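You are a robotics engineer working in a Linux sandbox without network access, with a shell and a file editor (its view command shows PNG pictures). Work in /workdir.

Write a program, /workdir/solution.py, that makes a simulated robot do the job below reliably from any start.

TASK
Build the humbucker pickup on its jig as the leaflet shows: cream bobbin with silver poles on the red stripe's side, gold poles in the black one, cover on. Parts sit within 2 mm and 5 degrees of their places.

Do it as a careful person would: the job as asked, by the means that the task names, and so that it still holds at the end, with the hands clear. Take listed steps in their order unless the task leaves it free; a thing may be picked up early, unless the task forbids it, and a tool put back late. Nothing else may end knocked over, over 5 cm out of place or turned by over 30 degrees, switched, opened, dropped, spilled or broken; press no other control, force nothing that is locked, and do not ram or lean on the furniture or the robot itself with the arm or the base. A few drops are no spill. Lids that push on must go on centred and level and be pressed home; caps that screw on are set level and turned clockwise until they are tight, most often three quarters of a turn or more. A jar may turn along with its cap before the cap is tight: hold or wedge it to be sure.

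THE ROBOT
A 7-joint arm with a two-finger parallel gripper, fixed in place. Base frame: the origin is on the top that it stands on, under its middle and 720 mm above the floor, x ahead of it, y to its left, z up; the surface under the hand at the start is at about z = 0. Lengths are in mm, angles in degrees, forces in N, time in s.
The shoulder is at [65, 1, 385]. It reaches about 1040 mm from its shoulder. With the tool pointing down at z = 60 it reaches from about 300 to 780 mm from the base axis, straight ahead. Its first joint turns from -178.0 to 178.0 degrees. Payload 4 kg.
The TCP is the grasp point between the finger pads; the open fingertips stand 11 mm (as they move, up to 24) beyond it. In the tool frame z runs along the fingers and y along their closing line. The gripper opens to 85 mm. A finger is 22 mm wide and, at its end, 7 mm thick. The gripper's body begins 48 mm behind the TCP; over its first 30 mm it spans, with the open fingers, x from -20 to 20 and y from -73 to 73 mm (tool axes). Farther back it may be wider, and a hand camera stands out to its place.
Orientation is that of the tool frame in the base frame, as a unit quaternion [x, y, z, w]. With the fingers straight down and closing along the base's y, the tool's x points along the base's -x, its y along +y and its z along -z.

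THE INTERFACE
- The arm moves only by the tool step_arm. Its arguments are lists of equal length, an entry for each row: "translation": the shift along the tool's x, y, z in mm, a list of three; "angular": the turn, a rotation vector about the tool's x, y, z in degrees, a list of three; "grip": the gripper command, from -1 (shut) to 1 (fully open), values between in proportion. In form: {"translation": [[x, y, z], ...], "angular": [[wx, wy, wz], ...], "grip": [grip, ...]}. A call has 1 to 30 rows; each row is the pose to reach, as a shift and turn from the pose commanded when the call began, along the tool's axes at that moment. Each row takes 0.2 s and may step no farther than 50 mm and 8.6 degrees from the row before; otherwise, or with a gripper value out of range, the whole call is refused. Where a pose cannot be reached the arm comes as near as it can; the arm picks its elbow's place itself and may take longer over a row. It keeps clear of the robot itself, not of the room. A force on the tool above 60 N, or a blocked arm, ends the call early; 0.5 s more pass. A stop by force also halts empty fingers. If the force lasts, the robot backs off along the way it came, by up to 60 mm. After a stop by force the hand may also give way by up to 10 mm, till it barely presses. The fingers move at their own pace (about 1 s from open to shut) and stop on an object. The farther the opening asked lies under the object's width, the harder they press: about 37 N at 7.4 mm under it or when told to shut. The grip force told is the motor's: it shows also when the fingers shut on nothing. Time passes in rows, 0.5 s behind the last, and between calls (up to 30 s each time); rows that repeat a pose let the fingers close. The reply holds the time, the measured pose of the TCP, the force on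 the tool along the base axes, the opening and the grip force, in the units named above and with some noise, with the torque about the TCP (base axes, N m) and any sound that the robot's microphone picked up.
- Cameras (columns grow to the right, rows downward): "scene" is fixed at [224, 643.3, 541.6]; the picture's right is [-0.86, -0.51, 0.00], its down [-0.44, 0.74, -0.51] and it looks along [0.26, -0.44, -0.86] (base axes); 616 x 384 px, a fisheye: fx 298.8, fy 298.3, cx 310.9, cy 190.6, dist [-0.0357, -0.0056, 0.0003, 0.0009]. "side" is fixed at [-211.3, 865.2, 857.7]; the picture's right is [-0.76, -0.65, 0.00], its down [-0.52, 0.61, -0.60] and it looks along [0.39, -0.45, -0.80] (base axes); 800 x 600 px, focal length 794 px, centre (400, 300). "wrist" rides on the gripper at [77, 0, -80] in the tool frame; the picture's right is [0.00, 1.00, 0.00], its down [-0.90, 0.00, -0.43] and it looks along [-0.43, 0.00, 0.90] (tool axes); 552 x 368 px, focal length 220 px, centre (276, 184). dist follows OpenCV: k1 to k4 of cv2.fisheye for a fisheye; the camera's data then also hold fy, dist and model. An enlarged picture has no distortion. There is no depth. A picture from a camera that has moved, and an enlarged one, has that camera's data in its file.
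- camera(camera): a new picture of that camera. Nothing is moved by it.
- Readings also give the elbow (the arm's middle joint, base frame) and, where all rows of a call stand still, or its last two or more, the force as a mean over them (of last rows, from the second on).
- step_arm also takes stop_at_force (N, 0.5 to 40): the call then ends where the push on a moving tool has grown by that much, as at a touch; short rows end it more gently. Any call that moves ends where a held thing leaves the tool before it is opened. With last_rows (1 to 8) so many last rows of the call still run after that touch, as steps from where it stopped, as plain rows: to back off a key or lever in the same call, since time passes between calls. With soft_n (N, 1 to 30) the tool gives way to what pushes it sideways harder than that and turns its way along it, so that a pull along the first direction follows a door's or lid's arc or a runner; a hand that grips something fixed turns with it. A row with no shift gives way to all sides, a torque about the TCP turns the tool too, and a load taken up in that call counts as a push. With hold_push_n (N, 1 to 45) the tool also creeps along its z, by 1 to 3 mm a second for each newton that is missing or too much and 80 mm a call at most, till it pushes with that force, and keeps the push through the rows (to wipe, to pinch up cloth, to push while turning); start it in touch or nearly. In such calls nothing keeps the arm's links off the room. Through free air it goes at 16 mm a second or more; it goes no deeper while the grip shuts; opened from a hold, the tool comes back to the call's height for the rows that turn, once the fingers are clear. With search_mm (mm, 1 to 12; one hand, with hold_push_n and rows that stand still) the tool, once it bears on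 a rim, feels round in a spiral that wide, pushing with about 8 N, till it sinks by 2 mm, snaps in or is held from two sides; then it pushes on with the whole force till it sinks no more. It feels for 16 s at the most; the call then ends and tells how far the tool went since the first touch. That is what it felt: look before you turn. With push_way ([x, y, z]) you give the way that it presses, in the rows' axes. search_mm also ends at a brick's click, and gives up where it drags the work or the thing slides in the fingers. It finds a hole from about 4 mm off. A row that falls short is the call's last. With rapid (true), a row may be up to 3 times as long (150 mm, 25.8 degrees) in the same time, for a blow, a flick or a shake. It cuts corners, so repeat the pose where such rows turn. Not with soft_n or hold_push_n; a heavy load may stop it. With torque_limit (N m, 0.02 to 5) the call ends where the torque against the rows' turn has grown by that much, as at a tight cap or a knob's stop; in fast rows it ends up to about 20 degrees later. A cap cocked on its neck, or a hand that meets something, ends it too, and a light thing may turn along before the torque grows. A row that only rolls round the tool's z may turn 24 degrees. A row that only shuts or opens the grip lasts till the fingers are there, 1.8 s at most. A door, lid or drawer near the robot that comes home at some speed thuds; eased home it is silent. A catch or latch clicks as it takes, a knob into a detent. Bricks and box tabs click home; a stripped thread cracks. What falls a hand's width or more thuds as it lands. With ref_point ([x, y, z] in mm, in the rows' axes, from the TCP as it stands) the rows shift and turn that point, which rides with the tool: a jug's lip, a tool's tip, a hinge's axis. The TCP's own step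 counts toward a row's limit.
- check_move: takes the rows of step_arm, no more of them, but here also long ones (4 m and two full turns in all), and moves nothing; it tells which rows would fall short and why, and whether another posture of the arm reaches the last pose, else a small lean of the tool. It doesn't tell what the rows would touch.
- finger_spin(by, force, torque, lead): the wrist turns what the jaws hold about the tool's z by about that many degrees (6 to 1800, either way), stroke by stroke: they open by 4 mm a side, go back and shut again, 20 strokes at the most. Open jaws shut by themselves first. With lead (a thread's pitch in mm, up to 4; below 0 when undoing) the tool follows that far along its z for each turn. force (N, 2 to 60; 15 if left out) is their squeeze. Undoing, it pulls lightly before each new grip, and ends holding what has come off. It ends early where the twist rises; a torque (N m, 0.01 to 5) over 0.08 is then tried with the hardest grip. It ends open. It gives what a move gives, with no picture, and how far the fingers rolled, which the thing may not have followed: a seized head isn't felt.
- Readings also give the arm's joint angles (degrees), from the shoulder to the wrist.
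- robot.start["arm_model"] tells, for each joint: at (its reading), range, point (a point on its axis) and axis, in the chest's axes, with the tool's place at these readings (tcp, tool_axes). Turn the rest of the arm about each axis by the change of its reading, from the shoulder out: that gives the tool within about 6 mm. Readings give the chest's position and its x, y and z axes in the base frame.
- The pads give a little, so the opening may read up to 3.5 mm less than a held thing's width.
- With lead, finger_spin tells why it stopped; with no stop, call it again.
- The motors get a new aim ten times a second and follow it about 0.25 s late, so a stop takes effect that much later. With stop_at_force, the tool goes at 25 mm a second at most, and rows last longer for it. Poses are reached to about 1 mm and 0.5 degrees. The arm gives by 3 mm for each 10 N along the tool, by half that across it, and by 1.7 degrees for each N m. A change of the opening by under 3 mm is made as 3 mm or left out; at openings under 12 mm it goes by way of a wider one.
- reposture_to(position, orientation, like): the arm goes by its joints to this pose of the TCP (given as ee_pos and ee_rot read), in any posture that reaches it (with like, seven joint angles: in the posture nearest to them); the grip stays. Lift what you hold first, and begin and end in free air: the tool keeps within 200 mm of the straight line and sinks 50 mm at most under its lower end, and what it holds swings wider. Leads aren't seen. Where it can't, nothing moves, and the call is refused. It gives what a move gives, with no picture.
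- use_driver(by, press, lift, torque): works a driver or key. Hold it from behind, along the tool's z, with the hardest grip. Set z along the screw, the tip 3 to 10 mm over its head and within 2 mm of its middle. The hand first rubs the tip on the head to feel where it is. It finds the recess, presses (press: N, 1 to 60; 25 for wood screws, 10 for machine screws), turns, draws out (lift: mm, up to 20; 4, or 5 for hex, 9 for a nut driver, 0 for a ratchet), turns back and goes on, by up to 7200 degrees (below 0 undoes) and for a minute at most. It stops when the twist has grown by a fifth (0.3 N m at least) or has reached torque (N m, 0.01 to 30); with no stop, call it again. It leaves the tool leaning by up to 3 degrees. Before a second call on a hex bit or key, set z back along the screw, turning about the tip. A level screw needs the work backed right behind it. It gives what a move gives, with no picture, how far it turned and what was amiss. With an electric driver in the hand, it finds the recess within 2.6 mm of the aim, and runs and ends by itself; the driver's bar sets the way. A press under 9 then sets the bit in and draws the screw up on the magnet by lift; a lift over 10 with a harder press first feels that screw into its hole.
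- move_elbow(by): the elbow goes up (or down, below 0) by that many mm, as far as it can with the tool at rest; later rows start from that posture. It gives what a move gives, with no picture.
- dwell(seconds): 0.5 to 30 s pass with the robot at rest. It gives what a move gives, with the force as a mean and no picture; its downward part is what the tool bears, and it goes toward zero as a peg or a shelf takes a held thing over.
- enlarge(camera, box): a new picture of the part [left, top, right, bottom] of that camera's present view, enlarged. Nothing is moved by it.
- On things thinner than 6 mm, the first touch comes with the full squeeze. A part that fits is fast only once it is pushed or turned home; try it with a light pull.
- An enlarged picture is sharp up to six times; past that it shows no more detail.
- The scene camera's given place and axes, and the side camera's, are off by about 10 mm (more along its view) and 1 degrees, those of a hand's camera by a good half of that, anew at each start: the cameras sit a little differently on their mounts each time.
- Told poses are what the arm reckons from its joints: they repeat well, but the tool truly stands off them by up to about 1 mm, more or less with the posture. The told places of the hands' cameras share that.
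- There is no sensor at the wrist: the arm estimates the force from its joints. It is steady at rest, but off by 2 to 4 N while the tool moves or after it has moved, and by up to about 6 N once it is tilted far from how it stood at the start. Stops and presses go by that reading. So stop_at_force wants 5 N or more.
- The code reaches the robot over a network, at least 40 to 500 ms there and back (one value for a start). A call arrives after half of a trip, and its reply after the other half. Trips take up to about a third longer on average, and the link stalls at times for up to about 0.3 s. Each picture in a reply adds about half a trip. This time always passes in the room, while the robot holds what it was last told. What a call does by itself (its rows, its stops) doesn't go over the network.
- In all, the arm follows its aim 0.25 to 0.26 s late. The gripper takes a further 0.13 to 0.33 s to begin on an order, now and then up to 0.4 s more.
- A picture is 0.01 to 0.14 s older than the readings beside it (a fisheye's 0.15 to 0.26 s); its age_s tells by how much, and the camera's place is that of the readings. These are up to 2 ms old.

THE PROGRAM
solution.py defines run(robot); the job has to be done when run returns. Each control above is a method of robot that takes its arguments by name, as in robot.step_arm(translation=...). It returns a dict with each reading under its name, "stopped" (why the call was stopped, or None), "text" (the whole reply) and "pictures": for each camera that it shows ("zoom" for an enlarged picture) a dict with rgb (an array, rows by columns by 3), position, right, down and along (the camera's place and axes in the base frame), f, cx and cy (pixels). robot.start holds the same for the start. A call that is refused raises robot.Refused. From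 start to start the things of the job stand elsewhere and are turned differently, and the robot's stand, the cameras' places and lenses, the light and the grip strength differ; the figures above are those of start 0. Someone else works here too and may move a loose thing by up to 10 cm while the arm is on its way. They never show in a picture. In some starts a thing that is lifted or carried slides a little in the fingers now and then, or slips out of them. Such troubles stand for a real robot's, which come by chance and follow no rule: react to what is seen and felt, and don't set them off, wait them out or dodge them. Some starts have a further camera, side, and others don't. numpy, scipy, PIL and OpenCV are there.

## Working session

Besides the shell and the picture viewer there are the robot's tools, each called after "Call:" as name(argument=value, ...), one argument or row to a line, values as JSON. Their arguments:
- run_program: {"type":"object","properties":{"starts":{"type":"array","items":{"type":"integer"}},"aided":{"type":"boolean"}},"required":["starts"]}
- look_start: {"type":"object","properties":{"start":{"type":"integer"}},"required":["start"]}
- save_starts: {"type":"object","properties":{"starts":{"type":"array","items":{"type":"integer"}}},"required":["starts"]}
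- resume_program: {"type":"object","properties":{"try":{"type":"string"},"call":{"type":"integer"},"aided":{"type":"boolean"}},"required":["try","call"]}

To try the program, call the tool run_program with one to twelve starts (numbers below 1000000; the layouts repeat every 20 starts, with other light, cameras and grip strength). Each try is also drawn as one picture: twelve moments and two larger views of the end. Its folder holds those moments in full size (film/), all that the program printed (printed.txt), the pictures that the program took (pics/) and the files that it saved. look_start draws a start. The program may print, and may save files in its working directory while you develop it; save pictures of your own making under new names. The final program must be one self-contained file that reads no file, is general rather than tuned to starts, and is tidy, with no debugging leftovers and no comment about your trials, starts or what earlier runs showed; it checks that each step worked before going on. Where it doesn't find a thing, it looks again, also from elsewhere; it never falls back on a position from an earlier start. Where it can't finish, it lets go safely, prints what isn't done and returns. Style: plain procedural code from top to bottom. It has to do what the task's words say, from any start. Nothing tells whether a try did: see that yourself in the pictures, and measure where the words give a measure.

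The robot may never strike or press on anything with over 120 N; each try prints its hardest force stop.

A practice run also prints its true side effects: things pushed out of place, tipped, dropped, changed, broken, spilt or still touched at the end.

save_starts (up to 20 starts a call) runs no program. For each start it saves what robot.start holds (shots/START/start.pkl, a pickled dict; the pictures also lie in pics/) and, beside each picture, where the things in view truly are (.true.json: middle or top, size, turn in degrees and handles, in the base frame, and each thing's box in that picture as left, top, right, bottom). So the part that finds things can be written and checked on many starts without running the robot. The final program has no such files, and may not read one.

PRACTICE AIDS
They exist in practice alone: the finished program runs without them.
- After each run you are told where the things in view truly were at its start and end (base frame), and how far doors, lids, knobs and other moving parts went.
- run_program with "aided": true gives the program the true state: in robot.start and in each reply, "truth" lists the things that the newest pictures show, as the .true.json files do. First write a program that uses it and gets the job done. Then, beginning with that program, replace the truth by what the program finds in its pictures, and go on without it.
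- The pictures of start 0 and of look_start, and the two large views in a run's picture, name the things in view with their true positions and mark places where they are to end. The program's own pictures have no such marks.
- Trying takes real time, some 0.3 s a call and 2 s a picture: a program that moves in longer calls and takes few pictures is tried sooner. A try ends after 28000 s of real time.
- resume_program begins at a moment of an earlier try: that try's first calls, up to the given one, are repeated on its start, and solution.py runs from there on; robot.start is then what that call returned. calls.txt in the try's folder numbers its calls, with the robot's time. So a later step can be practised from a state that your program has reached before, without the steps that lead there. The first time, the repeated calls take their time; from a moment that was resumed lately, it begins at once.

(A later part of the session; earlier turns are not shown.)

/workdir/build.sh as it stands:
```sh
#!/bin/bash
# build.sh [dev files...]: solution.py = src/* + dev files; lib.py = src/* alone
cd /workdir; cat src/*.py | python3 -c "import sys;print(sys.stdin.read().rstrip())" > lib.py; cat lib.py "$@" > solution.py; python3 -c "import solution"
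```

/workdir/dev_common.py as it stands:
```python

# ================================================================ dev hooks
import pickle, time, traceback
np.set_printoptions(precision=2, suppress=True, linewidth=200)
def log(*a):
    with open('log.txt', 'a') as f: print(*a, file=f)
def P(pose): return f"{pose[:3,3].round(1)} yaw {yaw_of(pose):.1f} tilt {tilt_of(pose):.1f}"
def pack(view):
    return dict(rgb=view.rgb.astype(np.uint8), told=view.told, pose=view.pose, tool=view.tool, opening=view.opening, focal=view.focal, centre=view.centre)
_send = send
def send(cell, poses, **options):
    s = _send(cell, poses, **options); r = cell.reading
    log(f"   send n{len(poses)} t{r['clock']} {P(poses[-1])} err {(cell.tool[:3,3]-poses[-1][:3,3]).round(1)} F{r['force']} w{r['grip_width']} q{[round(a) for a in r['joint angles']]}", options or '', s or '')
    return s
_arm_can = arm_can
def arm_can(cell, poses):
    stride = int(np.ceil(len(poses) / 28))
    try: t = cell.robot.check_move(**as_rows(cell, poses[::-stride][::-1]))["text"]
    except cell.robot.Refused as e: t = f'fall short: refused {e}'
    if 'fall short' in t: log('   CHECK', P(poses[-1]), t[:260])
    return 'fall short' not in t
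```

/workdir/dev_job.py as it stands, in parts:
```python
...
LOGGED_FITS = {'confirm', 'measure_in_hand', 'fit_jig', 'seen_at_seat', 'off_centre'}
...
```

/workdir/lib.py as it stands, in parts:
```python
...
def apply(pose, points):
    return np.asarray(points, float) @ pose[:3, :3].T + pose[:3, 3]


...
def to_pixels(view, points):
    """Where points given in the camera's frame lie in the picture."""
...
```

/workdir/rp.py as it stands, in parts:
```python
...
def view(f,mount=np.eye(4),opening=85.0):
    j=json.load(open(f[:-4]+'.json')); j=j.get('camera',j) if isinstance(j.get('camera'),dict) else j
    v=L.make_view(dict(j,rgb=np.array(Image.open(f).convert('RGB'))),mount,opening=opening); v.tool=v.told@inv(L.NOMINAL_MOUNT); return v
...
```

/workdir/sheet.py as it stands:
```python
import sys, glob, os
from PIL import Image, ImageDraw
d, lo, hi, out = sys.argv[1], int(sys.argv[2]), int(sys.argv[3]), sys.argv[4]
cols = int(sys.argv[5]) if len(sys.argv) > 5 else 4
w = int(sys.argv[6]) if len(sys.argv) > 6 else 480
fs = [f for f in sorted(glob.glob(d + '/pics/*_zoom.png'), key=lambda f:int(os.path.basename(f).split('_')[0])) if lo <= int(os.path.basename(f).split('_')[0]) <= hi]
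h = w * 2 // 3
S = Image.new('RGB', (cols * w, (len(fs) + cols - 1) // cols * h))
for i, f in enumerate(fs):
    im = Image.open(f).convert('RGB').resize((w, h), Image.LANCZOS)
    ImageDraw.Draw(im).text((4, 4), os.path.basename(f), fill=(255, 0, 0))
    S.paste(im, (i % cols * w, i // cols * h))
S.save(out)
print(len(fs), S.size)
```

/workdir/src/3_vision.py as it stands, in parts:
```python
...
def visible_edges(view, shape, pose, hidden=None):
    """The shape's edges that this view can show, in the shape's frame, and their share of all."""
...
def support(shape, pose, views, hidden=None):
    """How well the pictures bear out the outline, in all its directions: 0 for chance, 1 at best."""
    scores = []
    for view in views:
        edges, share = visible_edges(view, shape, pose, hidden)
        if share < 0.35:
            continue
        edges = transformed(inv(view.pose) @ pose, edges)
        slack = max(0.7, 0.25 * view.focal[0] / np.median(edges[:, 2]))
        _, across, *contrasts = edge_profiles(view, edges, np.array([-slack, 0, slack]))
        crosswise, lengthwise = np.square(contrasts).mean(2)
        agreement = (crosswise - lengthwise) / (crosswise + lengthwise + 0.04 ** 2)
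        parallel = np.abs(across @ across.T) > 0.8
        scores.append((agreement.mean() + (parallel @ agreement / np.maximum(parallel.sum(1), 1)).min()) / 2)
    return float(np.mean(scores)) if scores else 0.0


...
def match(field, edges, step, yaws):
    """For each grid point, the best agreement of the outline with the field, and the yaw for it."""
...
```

View /workdir/out.png

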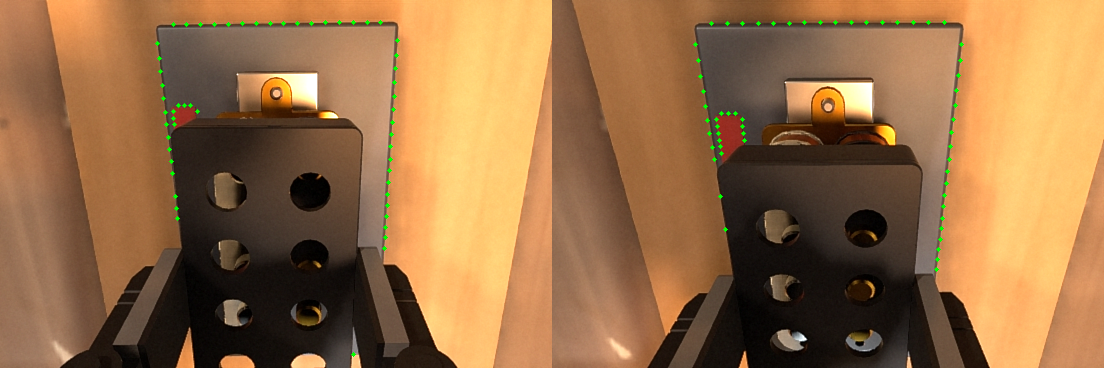

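```bash
cd /workdir && python3 - <<'EOF'
p='/workdir/src/3_vision.py'; s=open(p).read()
old="        if share < 0.35:\n"
new="        if share < (0.15 if shape == \"jig\" else 0.35):\n"
assert old in s; s=s.replace(old,new); open(p,'w').write(s)
EOF
cat >> dev_job.py <<'EOF'

_support = support
def support(shape, pose, views, hidden=None):
    q = _support(shape, pose, views, hidden)
    if CTX and CTX[-1] in LOGGED_FITS and isinstance(shape, str):
        log(f"     fit-share {CTX[-1]} {shape.replace(' ', '_')} {q:.2f} {max(visible_edges(v, shape, pose, hidden)[1] for v in views):.2f}")
    return q
EOF
./build.sh; python3 - <<'EOF'
import glob,re,collections
c=collections.Counter(); n=collections.Counter()
for f in sorted(glob.glob('runs/0[23]*/log.txt')):
    if int(f[5:8])<22: continue
    ctx=None
    for l in open(f):
        m=re.match(r' *> (\w+)',l)
        if m: ctx=m.group(1)
        m=re.match(r' *fit ([a-z ]+) #\[.*\] q([-\d.]+)',l)
        if m:
            n[ctx,m.group(1)]+=1; c[ctx,m.group(1)]+= m.group(2)=='0.00'
for k in sorted(n): print(k,c[k],n[k])
EOF
python3 sheet.py runs/043_start1105 140 200 out.png 4 450; sed -n 120,150p runs/043_start1105/calls.txt | tr '\n' ';'
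```

```text
('confirm', 'bobbin') 1 95
('confirm', 'cover') 0 41
('confirm', 'edgewise') 0 5
('confirm', 'plate') 0 180
('confirm', 'pole') 5 1384
('fit_jig', 'assembly') 309 1722
('fit_jig', 'bobbin') 492 2120
('fit_jig', 'jig') 0 1338
('measure_in_hand', 'bobbin') 0 139
('measure_in_hand', 'cover') 0 150
('measure_in_hand', 'edgewise') 0 2
('measure_in_hand', 'plate') 0 87
('measure_in_hand', 'pole') 28 4430
('off_centre', 'cover') 0 11
('off_centre', 'jig') 0 11
('seen_at_seat', 'bobbin') 5 440
('seen_at_seat', 'cover') 1 115
('seen_at_seat', 'hole') 0 519
('seen_at_seat', 'plate') 1 287
('seen_at_seat', 'pole') 24 2934
('seen_at_seat', 'pole top') 0 519
10 (1800, 900)
120 163.9 s check_move;121 165.7 s step_arm;122 165.8 s enlarge;123 172.1 s step_arm;124 175.7 s check_move;125 179.9 s step_arm;126 181.6 s step_arm;127 181.7 s enlarge;128 182.7 s step_arm;129 186.3 s step_arm;130 187.2 s step_arm;131 189.2 s step_arm;132 190.2 s step_arm;133 191.6 s step_arm;134 191.7 s enlarge;135 192.6 s check_move;136 195.4 s step_arm;137 195.5 s enlarge;138 197.1 s step_arm;139 198.9 s step_arm;140 199.8 s step_arm;141 201.6 s step_arm;142 203.6 s step_arm;143 204.6 s step_arm;144 207.2 s step_arm;145 207.3 s check_move;146 210.5 s step_arm;147 210.6 s enlarge;148 210.9 s check_move;149 212.7 s step_arm;150 212.7 s enlarge;
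```

View /workdir/out.png

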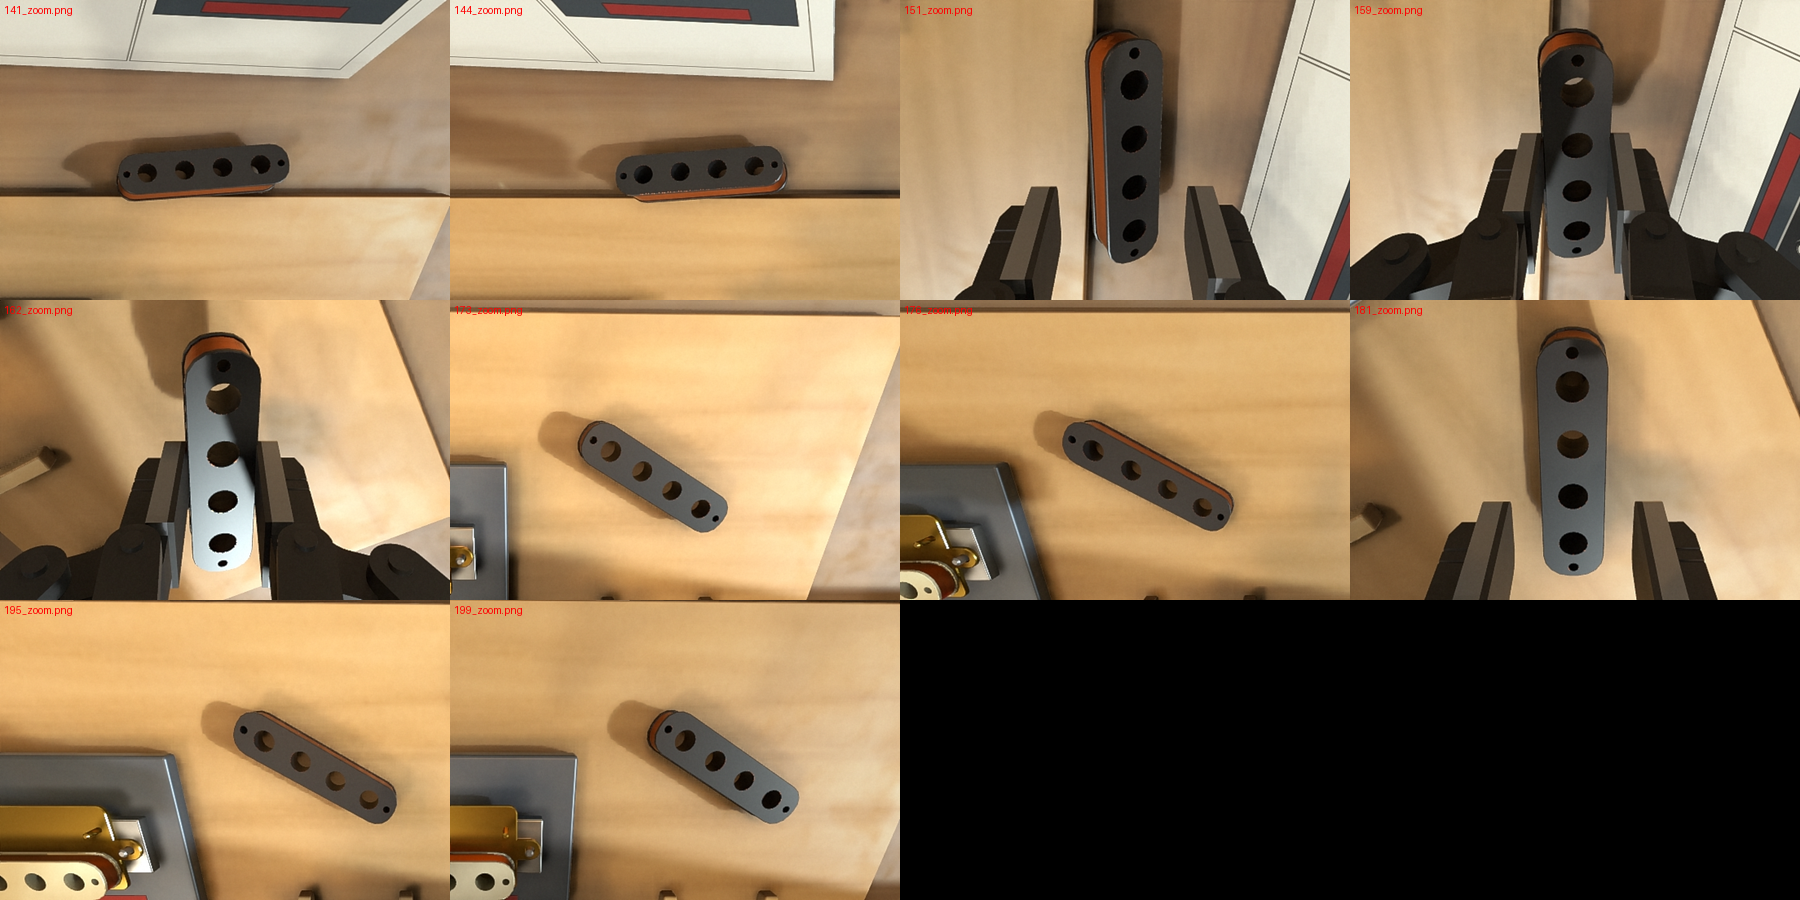

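Call:
save_starts(
  starts=[1200,1201,1202,1203,1204,1205,1206,1207,1208,1209,1210,1211,1212,1213,1214,1215,1216,1217,1218,1219],
)

```text
shots/1200: start.pkl, pics/000_scene.true.json, pics/000_wrist.true.json, pics/000_side.true.json
shots/1201: start.pkl, pics/000_scene.true.json, pics/000_wrist.true.json, pics/000_side.true.json
shots/1202: start.pkl, pics/000_scene.true.json, pics/000_wrist.true.json, pics/000_side.true.json
shots/1203: start.pkl, pics/000_scene.true.json, pics/000_wrist.true.json, pics/000_side.true.json
shots/1204: start.pkl, pics/000_scene.true.json, pics/000_wrist.true.json, pics/000_side.true.json
shots/1205: start.pkl, pics/000_scene.true.json, pics/000_wrist.true.json, pics/000_side.true.json
shots/1206: start.pkl, pics/000_scene.true.json, pics/000_wrist.true.json, pics/000_side.true.json
shots/1207: start.pkl, pics/000_scene.true.json, pics/000_wrist.true.json, pics/000_side.true.json
shots/1208: start.pkl, pics/000_scene.true.json, pics/000_wrist.true.json, pics/000_side.true.json
shots/1209: start.pkl, pics/000_scene.true.json, pics/000_wrist.true.json, pics/000_side.true.json
shots/1210: start.pkl, pics/000_scene.true.json, pics/000_wrist.true.json, pics/000_side.true.json
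shots/1211: start.pkl, pics/000_scene.true.json, pics/000_wrist.true.json, pics/000_side.true.json
shots/1212: start.pkl, pics/000_scene.true.json, pics/000_wrist.true.json, pics/000_side.true.json
shots/1213: start.pkl, pics/000_scene.true.json, pics/000_wrist.true.json, pics/000_side.true.json
shots/1214: start.pkl, pics/000_scene.true.json, pics/000_wrist.true.json, pics/000_side.true.json
shots/1215: start.pkl, pics/000_scene.true.json, pics/000_wrist.true.json, pics/000_side.true.json
shots/1216: start.pkl, pics/000_scene.true.json, pics/000_wrist.true.json, pics/000_side.true.json
shots/1217: start.pkl, pics/000_scene.true.json, pics/000_wrist.true.json, pics/000_side.true.json
shots/1218: start.pkl, pics/000_scene.true.json, pics/000_wrist.true.json, pics/000_side.true.json
shots/1219: start.pkl, pics/000_scene.true.json, pics/000_wrist.true.json, pics/000_side.true.json
```

```bash
cd /workdir; ls shots | wc -l; ls shots/1200 shots/1200/pics; cat shots/1200/pics/*wrist.json; head -c 900 shots/1200/pics/*wrist.true.json
```

```text
70
shots/1200:
pics
start.pkl

shots/1200/pics:
000_scene.json
000_scene.png
000_scene.true.json
000_side.json
000_side.png
000_side.true.json
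000_wrist.json
000_wrist.png
000_wrist.true.json
{"position": [-8.7, 473.1, 385.1], "right": [0.0011, 1.0, 0.0004], "down": [0.9024, -0.0012, 0.4308], "along": [0.4308, -0.0002, -0.9024], "f": 220.5, "cx": 276.0, "cy": 184.0, "age_s": 0.032}{"time_s": 0.0, "things": [{"name": "brass baseplate", "centre": [130.0, 305.0, 25.0], "size": [113.0, 46.0, 13.0], "yaw": -90.0, "tilt": 0, "foot_top_z": [18.0, 31.0], "box": [153, 160, 217, 184]}, {"name": "wound cream bobbin", "centre": [195.0, 305.0, 16.0], "size": [86.0, 21.0, 14.0], "yaw": -90.0, "tilt": 0, "foot_top_z": [9.0, 23.0], "box": [168, 197, 215, 210]}, {"name": "wound black bobbin", "centre": [270.0, 266.0, 16.0], "size": [86.0, 21.0, 14.0], "yaw": 102.0, "tilt": 0, "foot_top_z": [9.0, 23.0], "box": [157, 225, 200, 243]}, {"name": "silver pole piece", "centre": [117.0, 699.0, 23.0], "size": [10.0, 10.0, 19.0], "yaw": -90.0, "tilt": 0, "foot_top_z": [13.0, 32.0], "box": [402, 162, 412, 170]}, {"name": "silver pole piece", "centre": [193.0, 579.0, 19.0], "size": [10.0, 10.0, 19.0], "yaw": 45.0, "tilt": 0, "foot_top_z": [9.0, 28.0], "box": [330, 198, 337, 207]}, {"name": "s
```

Call:
save_starts(
  starts=[1220,1221,1222,1223,1224,1225,1226,1227,1228,1229,1230,1231,1232,1233,1234,1235,1236,1237,1238,1239],
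)

```text
shots/1220: start.pkl, pics/000_scene.true.json, pics/000_wrist.true.json, pics/000_side.true.json
shots/1221: start.pkl, pics/000_scene.true.json, pics/000_wrist.true.json, pics/000_side.true.json
shots/1222: start.pkl, pics/000_scene.true.json, pics/000_wrist.true.json, pics/000_side.true.json
shots/1223: start.pkl, pics/000_scene.true.json, pics/000_wrist.true.json, pics/000_side.true.json
shots/1224: start.pkl, pics/000_scene.true.json, pics/000_wrist.true.json, pics/000_side.true.json
shots/1225: start.pkl, pics/000_scene.true.json, pics/000_wrist.true.json, pics/000_side.true.json
shots/1226: start.pkl, pics/000_scene.true.json, pics/000_wrist.true.json, pics/000_side.true.json
shots/1227: start.pkl, pics/000_scene.true.json, pics/000_wrist.true.json, pics/000_side.true.json
shots/1228: start.pkl, pics/000_scene.true.json, pics/000_wrist.true.json, pics/000_side.true.json
shots/1229: start.pkl, pics/000_scene.true.json, pics/000_wrist.true.json, pics/000_side.true.json
shots/1230: start.pkl, pics/000_scene.true.json, pics/000_wrist.true.json, pics/000_side.true.json
shots/1231: start.pkl, pics/000_scene.true.json, pics/000_wrist.true.json, pics/000_side.true.json
shots/1232: start.pkl, pics/000_scene.true.json, pics/000_wrist.true.json, pics/000_side.true.json
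shots/1233: start.pkl, pics/000_scene.true.json, pics/000_wrist.true.json, pics/000_side.true.json
shots/1234: start.pkl, pics/000_scene.true.json, pics/000_wrist.true.json, pics/000_side.true.json
shots/1235: start.pkl, pics/000_scene.true.json, pics/000_wrist.true.json, pics/000_side.true.json
shots/1236: start.pkl, pics/000_scene.true.json, pics/000_wrist.true.json, pics/000_side.true.json
shots/1237: start.pkl, pics/000_scene.true.json, pics/000_wrist.true.json, pics/000_side.true.json
shots/1238: start.pkl, pics/000_scene.true.json, pics/000_wrist.true.json, pics/000_side.true.json
shots/1239: start.pkl, pics/000_scene.true.json, pics/000_wrist.true.json, pics/000_side.true.json
```

Call:
save_starts(
  starts=[1240,1241,1242,1243,1244,1245,1246,1247,1248,1249,1250,1251,1252,1253,1254,1255,1256,1257,1258,1259],
)

```text
shots/1240: start.pkl, pics/000_scene.true.json, pics/000_wrist.true.json, pics/000_side.true.json
shots/1241: start.pkl, pics/000_scene.true.json, pics/000_wrist.true.json, pics/000_side.true.json
shots/1242: start.pkl, pics/000_scene.true.json, pics/000_wrist.true.json, pics/000_side.true.json
shots/1243: start.pkl, pics/000_scene.true.json, pics/000_wrist.true.json, pics/000_side.true.json
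shots/1244: start.pkl, pics/000_scene.true.json, pics/000_wrist.true.json, pics/000_side.true.json
shots/1245: start.pkl, pics/000_scene.true.json, pics/000_wrist.true.json, pics/000_side.true.json
shots/1246: start.pkl, pics/000_scene.true.json, pics/000_wrist.true.json, pics/000_side.true.json
shots/1247: start.pkl, pics/000_scene.true.json, pics/000_wrist.true.json, pics/000_side.true.json
shots/1248: start.pkl, pics/000_scene.true.json, pics/000_wrist.true.json, pics/000_side.true.json
shots/1249: start.pkl, pics/000_scene.true.json, pics/000_wrist.true.json, pics/000_side.true.json
shots/1250: start.pkl, pics/000_scene.true.json, pics/000_wrist.true.json, pics/000_side.true.json
shots/1251: start.pkl, pics/000_scene.true.json, pics/000_wrist.true.json, pics/000_side.true.json
shots/1252: start.pkl, pics/000_scene.true.json, pics/000_wrist.true.json, pics/000_side.true.json
shots/1253: start.pkl, pics/000_scene.true.json, pics/000_wrist.true.json, pics/000_side.true.json
shots/1254: start.pkl, pics/000_scene.true.json, pics/000_wrist.true.json, pics/000_side.true.json
shots/1255: start.pkl, pics/000_scene.true.json, pics/000_wrist.true.json, pics/000_side.true.json
shots/1256: start.pkl, pics/000_scene.true.json, pics/000_wrist.true.json, pics/000_side.true.json
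shots/1257: start.pkl, pics/000_scene.true.json, pics/000_wrist.true.json, pics/000_side.true.json
shots/1258: start.pkl, pics/000_scene.true.json, pics/000_wrist.true.json, pics/000_side.true.json
shots/1259: start.pkl, pics/000_scene.true.json, pics/000_wrist.true.json, pics/000_side.true.json
```

Call:
save_starts(
  starts=[1260,1261,1262,1263,1264,1265,1266,1267,1268,1269,1270,1271,1272,1273,1274,1275,1276,1277,1278,1279],
)

```text
shots/1260: start.pkl, pics/000_scene.true.json, pics/000_wrist.true.json, pics/000_side.true.json
shots/1261: start.pkl, pics/000_scene.true.json, pics/000_wrist.true.json, pics/000_side.true.json
shots/1262: start.pkl, pics/000_scene.true.json, pics/000_wrist.true.json, pics/000_side.true.json
shots/1263: start.pkl, pics/000_scene.true.json, pics/000_wrist.true.json, pics/000_side.true.json
shots/1264: start.pkl, pics/000_scene.true.json, pics/000_wrist.true.json, pics/000_side.true.json
shots/1265: start.pkl, pics/000_scene.true.json, pics/000_wrist.true.json, pics/000_side.true.json
shots/1266: start.pkl, pics/000_scene.true.json, pics/000_wrist.true.json, pics/000_side.true.json
shots/1267: start.pkl, pics/000_scene.true.json, pics/000_wrist.true.json, pics/000_side.true.json
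shots/1268: start.pkl, pics/000_scene.true.json, pics/000_wrist.true.json, pics/000_side.true.json
shots/1269: start.pkl, pics/000_scene.true.json, pics/000_wrist.true.json, pics/000_side.true.json
shots/1270: start.pkl, pics/000_scene.true.json, pics/000_wrist.true.json, pics/000_side.true.json
shots/1271: start.pkl, pics/000_scene.true.json, pics/000_wrist.true.json, pics/000_side.true.json
shots/1272: start.pkl, pics/000_scene.true.json, pics/000_wrist.true.json, pics/000_side.true.json
shots/1273: start.pkl, pics/000_scene.true.json, pics/000_wrist.true.json, pics/000_side.true.json
shots/1274: start.pkl, pics/000_scene.true.json, pics/000_wrist.true.json, pics/000_side.true.json
shots/1275: start.pkl, pics/000_scene.true.json, pics/000_wrist.true.json, pics/000_side.true.json
shots/1276: start.pkl, pics/000_scene.true.json, pics/000_wrist.true.json, pics/000_side.true.json
shots/1277: start.pkl, pics/000_scene.true.json, pics/000_wrist.true.json, pics/000_side.true.json
shots/1278: start.pkl, pics/000_scene.true.json, pics/000_wrist.true.json, pics/000_side.true.json
shots/1279: start.pkl, pics/000_scene.true.json, pics/000_wrist.true.json, pics/000_side.true.json
```

Call:
save_starts(
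  starts=[1280,1281,1282,1283,1284,1285,1286,1287,1288,1289,1290,1291,1292,1293,1294,1295,1296,1297,1298,1299],
)

```text
shots/1280: start.pkl, pics/000_scene.true.json, pics/000_wrist.true.json, pics/000_side.true.json
shots/1281: start.pkl, pics/000_scene.true.json, pics/000_wrist.true.json, pics/000_side.true.json
shots/1282: start.pkl, pics/000_scene.true.json, pics/000_wrist.true.json, pics/000_side.true.json
shots/1283: start.pkl, pics/000_scene.true.json, pics/000_wrist.true.json, pics/000_side.true.json
shots/1284: start.pkl, pics/000_scene.true.json, pics/000_wrist.true.json, pics/000_side.true.json
shots/1285: start.pkl, pics/000_scene.true.json, pics/000_wrist.true.json, pics/000_side.true.json
shots/1286: start.pkl, pics/000_scene.true.json, pics/000_wrist.true.json, pics/000_side.true.json
shots/1287: start.pkl, pics/000_scene.true.json, pics/000_wrist.true.json, pics/000_side.true.json
shots/1288: start.pkl, pics/000_scene.true.json, pics/000_wrist.true.json, pics/000_side.true.json
shots/1289: start.pkl, pics/000_scene.true.json, pics/000_wrist.true.json, pics/000_side.true.json
shots/1290: start.pkl, pics/000_scene.true.json, pics/000_wrist.true.json, pics/000_side.true.json
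shots/1291: start.pkl, pics/000_scene.true.json, pics/000_wrist.true.json, pics/000_side.true.json
shots/1292: start.pkl, pics/000_scene.true.json, pics/000_wrist.true.json, pics/000_side.true.json
shots/1293: start.pkl, pics/000_scene.true.json, pics/000_wrist.true.json, pics/000_side.true.json
shots/1294: start.pkl, pics/000_scene.true.json, pics/000_wrist.true.json, pics/000_side.true.json
shots/1295: start.pkl, pics/000_scene.true.json, pics/000_wrist.true.json, pics/000_side.true.json
shots/1296: start.pkl, pics/000_scene.true.json, pics/000_wrist.true.json, pics/000_side.true.json
shots/1297: start.pkl, pics/000_scene.true.json, pics/000_wrist.true.json, pics/000_side.true.json
shots/1298: start.pkl, pics/000_scene.true.json, pics/000_wrist.true.json, pics/000_side.true.json
shots/1299: start.pkl, pics/000_scene.true.json, pics/000_wrist.true.json, pics/000_side.true.json
```

Call:
save_starts(
  starts=[1300,1301,1302,1303,1304,1305,1306,1307,1308,1309,1310,1311,1312,1313,1314,1315,1316,1317,1318,1319],
)

```text
shots/1300: start.pkl, pics/000_scene.true.json, pics/000_wrist.true.json, pics/000_side.true.json
shots/1301: start.pkl, pics/000_scene.true.json, pics/000_wrist.true.json, pics/000_side.true.json
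shots/1302: start.pkl, pics/000_scene.true.json, pics/000_wrist.true.json, pics/000_side.true.json
shots/1303: start.pkl, pics/000_scene.true.json, pics/000_wrist.true.json, pics/000_side.true.json
shots/1304: start.pkl, pics/000_scene.true.json, pics/000_wrist.true.json, pics/000_side.true.json
shots/1305: start.pkl, pics/000_scene.true.json, pics/000_wrist.true.json, pics/000_side.true.json
shots/1306: start.pkl, pics/000_scene.true.json, pics/000_wrist.true.json, pics/000_side.true.json
shots/1307: start.pkl, pics/000_scene.true.json, pics/000_wrist.true.json, pics/000_side.true.json
shots/1308: start.pkl, pics/000_scene.true.json, pics/000_wrist.true.json, pics/000_side.true.json
shots/1309: start.pkl, pics/000_scene.true.json, pics/000_wrist.true.json, pics/000_side.true.json
shots/1310: start.pkl, pics/000_scene.true.json, pics/000_wrist.true.json, pics/000_side.true.json
shots/1311: start.pkl, pics/000_scene.true.json, pics/000_wrist.true.json, pics/000_side.true.json
shots/1312: start.pkl, pics/000_scene.true.json, pics/000_wrist.true.json, pics/000_side.true.json
shots/1313: start.pkl, pics/000_scene.true.json, pics/000_wrist.true.json, pics/000_side.true.json
shots/1314: start.pkl, pics/000_scene.true.json, pics/000_wrist.true.json, pics/000_side.true.json
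shots/1315: start.pkl, pics/000_scene.true.json, pics/000_wrist.true.json, pics/000_side.true.json
shots/1316: start.pkl, pics/000_scene.true.json, pics/000_wrist.true.json, pics/000_side.true.json
shots/1317: start.pkl, pics/000_scene.true.json, pics/000_wrist.true.json, pics/000_side.true.json
shots/1318: start.pkl, pics/000_scene.true.json, pics/000_wrist.true.json, pics/000_side.true.json
shots/1319: start.pkl, pics/000_scene.true.json, pics/000_wrist.true.json, pics/000_side.true.json
```

Call:
save_starts(
  starts=[1320,1321,1322,1323,1324,1325,1326,1327,1328,1329,1330,1331,1332,1333,1334,1335,1336,1337,1338,1339],
)

```text
shots/1320: start.pkl, pics/000_scene.true.json, pics/000_wrist.true.json, pics/000_side.true.json
shots/1321: start.pkl, pics/000_scene.true.json, pics/000_wrist.true.json, pics/000_side.true.json
shots/1322: start.pkl, pics/000_scene.true.json, pics/000_wrist.true.json, pics/000_side.true.json
shots/1323: start.pkl, pics/000_scene.true.json, pics/000_wrist.true.json, pics/000_side.true.json
shots/1324: start.pkl, pics/000_scene.true.json, pics/000_wrist.true.json, pics/000_side.true.json
shots/1325: start.pkl, pics/000_scene.true.json, pics/000_wrist.true.json, pics/000_side.true.json
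shots/1326: start.pkl, pics/000_scene.true.json, pics/000_wrist.true.json, pics/000_side.true.json
shots/1327: start.pkl, pics/000_scene.true.json, pics/000_wrist.true.json, pics/000_side.true.json
shots/1328: start.pkl, pics/000_scene.true.json, pics/000_wrist.true.json, pics/000_side.true.json
shots/1329: start.pkl, pics/000_scene.true.json, pics/000_wrist.true.json, pics/000_side.true.json
shots/1330: start.pkl, pics/000_scene.true.json, pics/000_wrist.true.json, pics/000_side.true.json
shots/1331: start.pkl, pics/000_scene.true.json, pics/000_wrist.true.json, pics/000_side.true.json
shots/1332: start.pkl, pics/000_scene.true.json, pics/000_wrist.true.json, pics/000_side.true.json
shots/1333: start.pkl, pics/000_scene.true.json, pics/000_wrist.true.json, pics/000_side.true.json
shots/1334: start.pkl, pics/000_scene.true.json, pics/000_wrist.true.json, pics/000_side.true.json
shots/1335: start.pkl, pics/000_scene.true.json, pics/000_wrist.true.json, pics/000_side.true.json
shots/1336: start.pkl, pics/000_scene.true.json, pics/000_wrist.true.json, pics/000_side.true.json
shots/1337: start.pkl, pics/000_scene.true.json, pics/000_wrist.true.json, pics/000_side.true.json
shots/1338: start.pkl, pics/000_scene.true.json, pics/000_wrist.true.json, pics/000_side.true.json
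shots/1339: start.pkl, pics/000_scene.true.json, pics/000_wrist.true.json, pics/000_side.true.json
```

Call:
save_starts(
  starts=[1340,1341,1342,1343,1344,1345,1346,1347,1348,1349,1350,1351,1352,1353,1354,1355,1356,1357,1358,1359],
)

```text
shots/1340: start.pkl, pics/000_scene.true.json, pics/000_wrist.true.json, pics/000_side.true.json
shots/1341: start.pkl, pics/000_scene.true.json, pics/000_wrist.true.json, pics/000_side.true.json
shots/1342: start.pkl, pics/000_scene.true.json, pics/000_wrist.true.json, pics/000_side.true.json
shots/1343: start.pkl, pics/000_scene.true.json, pics/000_wrist.true.json, pics/000_side.true.json
shots/1344: start.pkl, pics/000_scene.true.json, pics/000_wrist.true.json, pics/000_side.true.json
shots/1345: start.pkl, pics/000_scene.true.json, pics/000_wrist.true.json, pics/000_side.true.json
shots/1346: start.pkl, pics/000_scene.true.json, pics/000_wrist.true.json, pics/000_side.true.json
shots/1347: start.pkl, pics/000_scene.true.json, pics/000_wrist.true.json, pics/000_side.true.json
shots/1348: start.pkl, pics/000_scene.true.json, pics/000_wrist.true.json, pics/000_side.true.json
shots/1349: start.pkl, pics/000_scene.true.json, pics/000_wrist.true.json, pics/000_side.true.json
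shots/1350: start.pkl, pics/000_scene.true.json, pics/000_wrist.true.json, pics/000_side.true.json
shots/1351: start.pkl, pics/000_scene.true.json, pics/000_wrist.true.json, pics/000_side.true.json
shots/1352: start.pkl, pics/000_scene.true.json, pics/000_wrist.true.json, pics/000_side.true.json
shots/1353: start.pkl, pics/000_scene.true.json, pics/000_wrist.true.json, pics/000_side.true.json
shots/1354: start.pkl, pics/000_scene.true.json, pics/000_wrist.true.json, pics/000_side.true.json
shots/1355: start.pkl, pics/000_scene.true.json, pics/000_wrist.true.json, pics/000_side.true.json
shots/1356: start.pkl, pics/000_scene.true.json, pics/000_wrist.true.json, pics/000_side.true.json
shots/1357: start.pkl, pics/000_scene.true.json, pics/000_wrist.true.json, pics/000_side.true.json
shots/1358: start.pkl, pics/000_scene.true.json, pics/000_wrist.true.json, pics/000_side.true.json
shots/1359: start.pkl, pics/000_scene.true.json, pics/000_wrist.true.json, pics/000_side.true.json
```

Call:
save_starts(
  starts=[1360,1361,1362,1363,1364,1365,1366,1367,1368,1369,1370,1371,1372,1373,1374,1375,1376,1377,1378,1379],
)

```text
shots/1360: start.pkl, pics/000_scene.true.json, pics/000_wrist.true.json, pics/000_side.true.json
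shots/1361: start.pkl, pics/000_scene.true.json, pics/000_wrist.true.json, pics/000_side.true.json
shots/1362: start.pkl, pics/000_scene.true.json, pics/000_wrist.true.json, pics/000_side.true.json
shots/1363: start.pkl, pics/000_scene.true.json, pics/000_wrist.true.json, pics/000_side.true.json
shots/1364: start.pkl, pics/000_scene.true.json, pics/000_wrist.true.json, pics/000_side.true.json
shots/1365: start.pkl, pics/000_scene.true.json, pics/000_wrist.true.json, pics/000_side.true.json
shots/1366: start.pkl, pics/000_scene.true.json, pics/000_wrist.true.json, pics/000_side.true.json
shots/1367: start.pkl, pics/000_scene.true.json, pics/000_wrist.true.json, pics/000_side.true.json
shots/1368: start.pkl, pics/000_scene.true.json, pics/000_wrist.true.json, pics/000_side.true.json
shots/1369: start.pkl, pics/000_scene.true.json, pics/000_wrist.true.json, pics/000_side.true.json
shots/1370: start.pkl, pics/000_scene.true.json, pics/000_wrist.true.json, pics/000_side.true.json
shots/1371: start.pkl, pics/000_scene.true.json, pics/000_wrist.true.json, pics/000_side.true.json
shots/1372: start.pkl, pics/000_scene.true.json, pics/000_wrist.true.json, pics/000_side.true.json
shots/1373: start.pkl, pics/000_scene.true.json, pics/000_wrist.true.json, pics/000_side.true.json
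shots/1374: start.pkl, pics/000_scene.true.json, pics/000_wrist.true.json, pics/000_side.true.json
shots/1375: start.pkl, pics/000_scene.true.json, pics/000_wrist.true.json, pics/000_side.true.json
shots/1376: start.pkl, pics/000_scene.true.json, pics/000_wrist.true.json, pics/000_side.true.json
shots/1377: start.pkl, pics/000_scene.true.json, pics/000_wrist.true.json, pics/000_side.true.json
shots/1378: start.pkl, pics/000_scene.true.json, pics/000_wrist.true.json, pics/000_side.true.json
shots/1379: start.pkl, pics/000_scene.true.json, pics/000_wrist.true.json, pics/000_side.true.json
```

Call:
save_starts(
  starts=[1380,1381,1382,1383,1384,1385,1386,1387,1388,1389,1390,1391,1392,1393,1394,1395,1396,1397,1398,1399],
)

```text
shots/1380: start.pkl, pics/000_scene.true.json, pics/000_wrist.true.json, pics/000_side.true.json
shots/1381: start.pkl, pics/000_scene.true.json, pics/000_wrist.true.json, pics/000_side.true.json
shots/1382: start.pkl, pics/000_scene.true.json, pics/000_wrist.true.json, pics/000_side.true.json
shots/1383: start.pkl, pics/000_scene.true.json, pics/000_wrist.true.json, pics/000_side.true.json
shots/1384: start.pkl, pics/000_scene.true.json, pics/000_wrist.true.json, pics/000_side.true.json
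shots/1385: start.pkl, pics/000_scene.true.json, pics/000_wrist.true.json, pics/000_side.true.json
shots/1386: start.pkl, pics/000_scene.true.json, pics/000_wrist.true.json, pics/000_side.true.json
shots/1387: start.pkl, pics/000_scene.true.json, pics/000_wrist.true.json, pics/000_side.true.json
shots/1388: start.pkl, pics/000_scene.true.json, pics/000_wrist.true.json, pics/000_side.true.json
shots/1389: start.pkl, pics/000_scene.true.json, pics/000_wrist.true.json, pics/000_side.true.json
shots/1390: start.pkl, pics/000_scene.true.json, pics/000_wrist.true.json, pics/000_side.true.json
shots/1391: start.pkl, pics/000_scene.true.json, pics/000_wrist.true.json, pics/000_side.true.json
shots/1392: start.pkl, pics/000_scene.true.json, pics/000_wrist.true.json, pics/000_side.true.json
shots/1393: start.pkl, pics/000_scene.true.json, pics/000_wrist.true.json, pics/000_side.true.json
shots/1394: start.pkl, pics/000_scene.true.json, pics/000_wrist.true.json, pics/000_side.true.json
shots/1395: start.pkl, pics/000_scene.true.json, pics/000_wrist.true.json, pics/000_side.true.json
shots/1396: start.pkl, pics/000_scene.true.json, pics/000_wrist.true.json, pics/000_side.true.json
shots/1397: start.pkl, pics/000_scene.true.json, pics/000_wrist.true.json, pics/000_side.true.json
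shots/1398: start.pkl, pics/000_scene.true.json, pics/000_wrist.true.json, pics/000_side.true.json
shots/1399: start.pkl, pics/000_scene.true.json, pics/000_wrist.true.json, pics/000_side.true.json
```

```bash
cd /workdir && python3 - <<'EOF'
from PIL import Image, ImageDraw
fs=['runs/043_start1117','runs/038_start925','runs/043_start1107','runs/043_start1100','runs/038_start916','runs/043_start1108']
S=Image.new('RGB',(552*3,368*2))
for i,f in enumerate(fs):
    im=Image.open(f+'/pics/000_wrist.png').convert('RGB'); ImageDraw.Draw(im).text((4,4),f,fill=(0,255,0)); S.paste(im,(i%3*552,i//3*368))
S.save('out.png')
EOF
```

```text
(no output)
```

View /workdir/out.png

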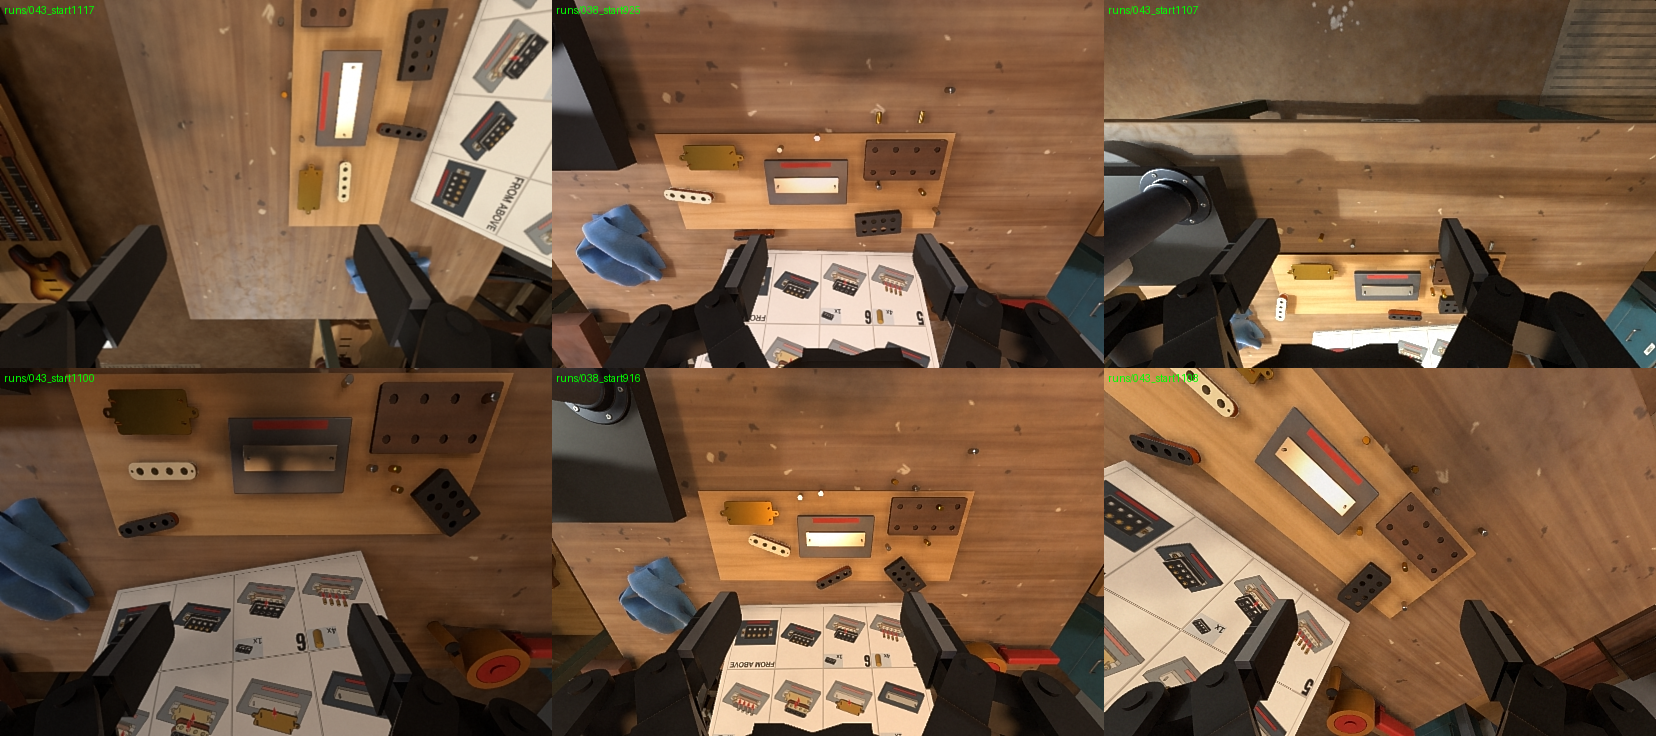

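```bash
cd /workdir && cat > t53.py <<'EOF'
from rp import *
import cv2, itertools
from multiprocessing import Pool
def seg(a,b,n): return np.linspace(a,b,n)
P=[];Q=[]
for s in (1,-1):
    for a,b,out,n in (((11,42.5,11),(11,49.5,11),(1.2,0,0.8),4),((-11,42.5,11),(11,42.5,11),(0,-1,0.5),8),((11,49.5,11),(11,49.5,-5),(0.8,1,0),6),((-11,42.5,11),(-11,42.5,-15),(-0.8,-1,0),6)):
        p=seg(a,b,n)*[1,s,1]; P.append(p-np.array(out)*[1,s,1]); Q.append(p+np.array(out)*[1,s,1])
P,Q=np.vstack(P),np.vstack(Q)
G=np.array(list(itertools.product(np.arange(-15,15.1,.75),np.arange(-15,15.1,.75),np.arange(-27,27.1,1.5))))
def one(d):
    v=view(d+'/pics/000_wrist.png'); g=np.log(cv2.GaussianBlur(v.rgb,(0,0),.7).max(2)+20)
    def at(X): 
        px=L.to_pixels(v,L.apply(inv(L.NOMINAL_MOUNT),X)[None]-G[:,None]); px=np.clip(px.round().astype(int),0,[551,367]); return g[px[...,1],px[...,0]]
    sc=np.clip(at(Q)-at(P),-.5,.5).mean(1); top=v.rgb[:210]
    gray=top.mean(2); lap=np.abs(cv2.Laplacian(gray,cv2.CV_32F))
    return d,G[sc.argmax()],sc.max(),np.median(gray),np.median(lap)/np.median(gray)*100,np.percentile(lap,99)/np.median(gray)*100,np.log(top[...,0].mean()/top[...,2].mean()),v.focal[0]
with Pool(2) as p:
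    for r in p.map(one,['runs/043_start1117','runs/038_start925','runs/043_start1107','runs/043_start1100']): print(r[0],r[1],np.array(r[2:]))
    R=p.map(one,sorted(glob.glob('shots/1[23]??')))
A=np.array([np.r_[r[1],r[2:]] for r in R]); N=[int(r[0][6:]) for r in R]; np.save('scan.npy',np.c_[N,A])
for k,name in enumerate('dx dy dz score bright noise sharp cast f'.split()):
    o=np.argsort(A[:,k]); print(name,f'sd {A[:,k].std():.1f}',[(N[i],round(float(A[i,k]),1)) for i in o[:3]],[(N[i],round(float(A[i,k]),1)) for i in o[-3:]])
EOF
OMP_NUM_THREADS=1 python3 t53.py
```

```text
runs/043_start1117 [  6.00   2.25  15.00] [   0.37  103.00    1.94   61.43    0.53  220.50]
runs/038_start925 [ -6.75  -4.50 -10.50] [   0.35   97.67    2.05   80.89    0.71  220.50]
runs/043_start1107 [10.50  1.50 -3.00] [   0.33   87.67    3.80   64.26    0.57  220.50]
runs/043_start1100 [ 8.25 -2.25 13.50] [   0.37   62.33    3.21   77.01    0.82  220.50]
dx sd 3.6 [(1380, -9.8), (1339, -9.8), (1310, -9.0)] [(1263, 8.2), (1262, 9.0), (1329, 9.0)]
dy sd 4.5 [(1245, -14.2), (1209, -13.5), (1397, -12.8)] [(1323, 6.8), (1255, 7.5), (1202, 8.2)]
dz sd 7.4 [(1280, -27.0), (1397, -21.0), (1246, -18.0)] [(1372, 16.5), (1373, 16.5), (1347, 21.0)]
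score sd 0.0 [(1209, 0.2), (1339, 0.2), (1262, 0.3)] [(1293, 0.4), (1323, 0.4), (1328, 0.4)]
bright sd 16.9 [(1202, 63.3), (1339, 69.0), (1320, 70.7)] [(1335, 152.7), (1375, 152.7), (1367, 154.3)]
noise sd 1.1 [(1201, 1.3), (1326, 1.7), (1238, 1.7)] [(1253, 6.1), (1228, 6.2), (1202, 6.8)]
sharp sd 54.4 [(1263, 15.0), (1364, 15.8), (1238, 16.0)] [(1299, 270.9), (1232, 295.1), (1274, 308.5)]
cast sd 0.2 [(1285, 0.2), (1335, 0.2), (1311, 0.2)] [(1245, 0.9), (1322, 0.9), (1339, 1.0)]
f sd 0.0 [(1200, 220.5), (1201, 220.5), (1202, 220.5)] [(1397, 220.5), (1398, 220.5), (1399, 220.5)]
```

```bash
cd /workdir && ./build.sh dev_common.py dev_job.py
```

```text
(no output)
```

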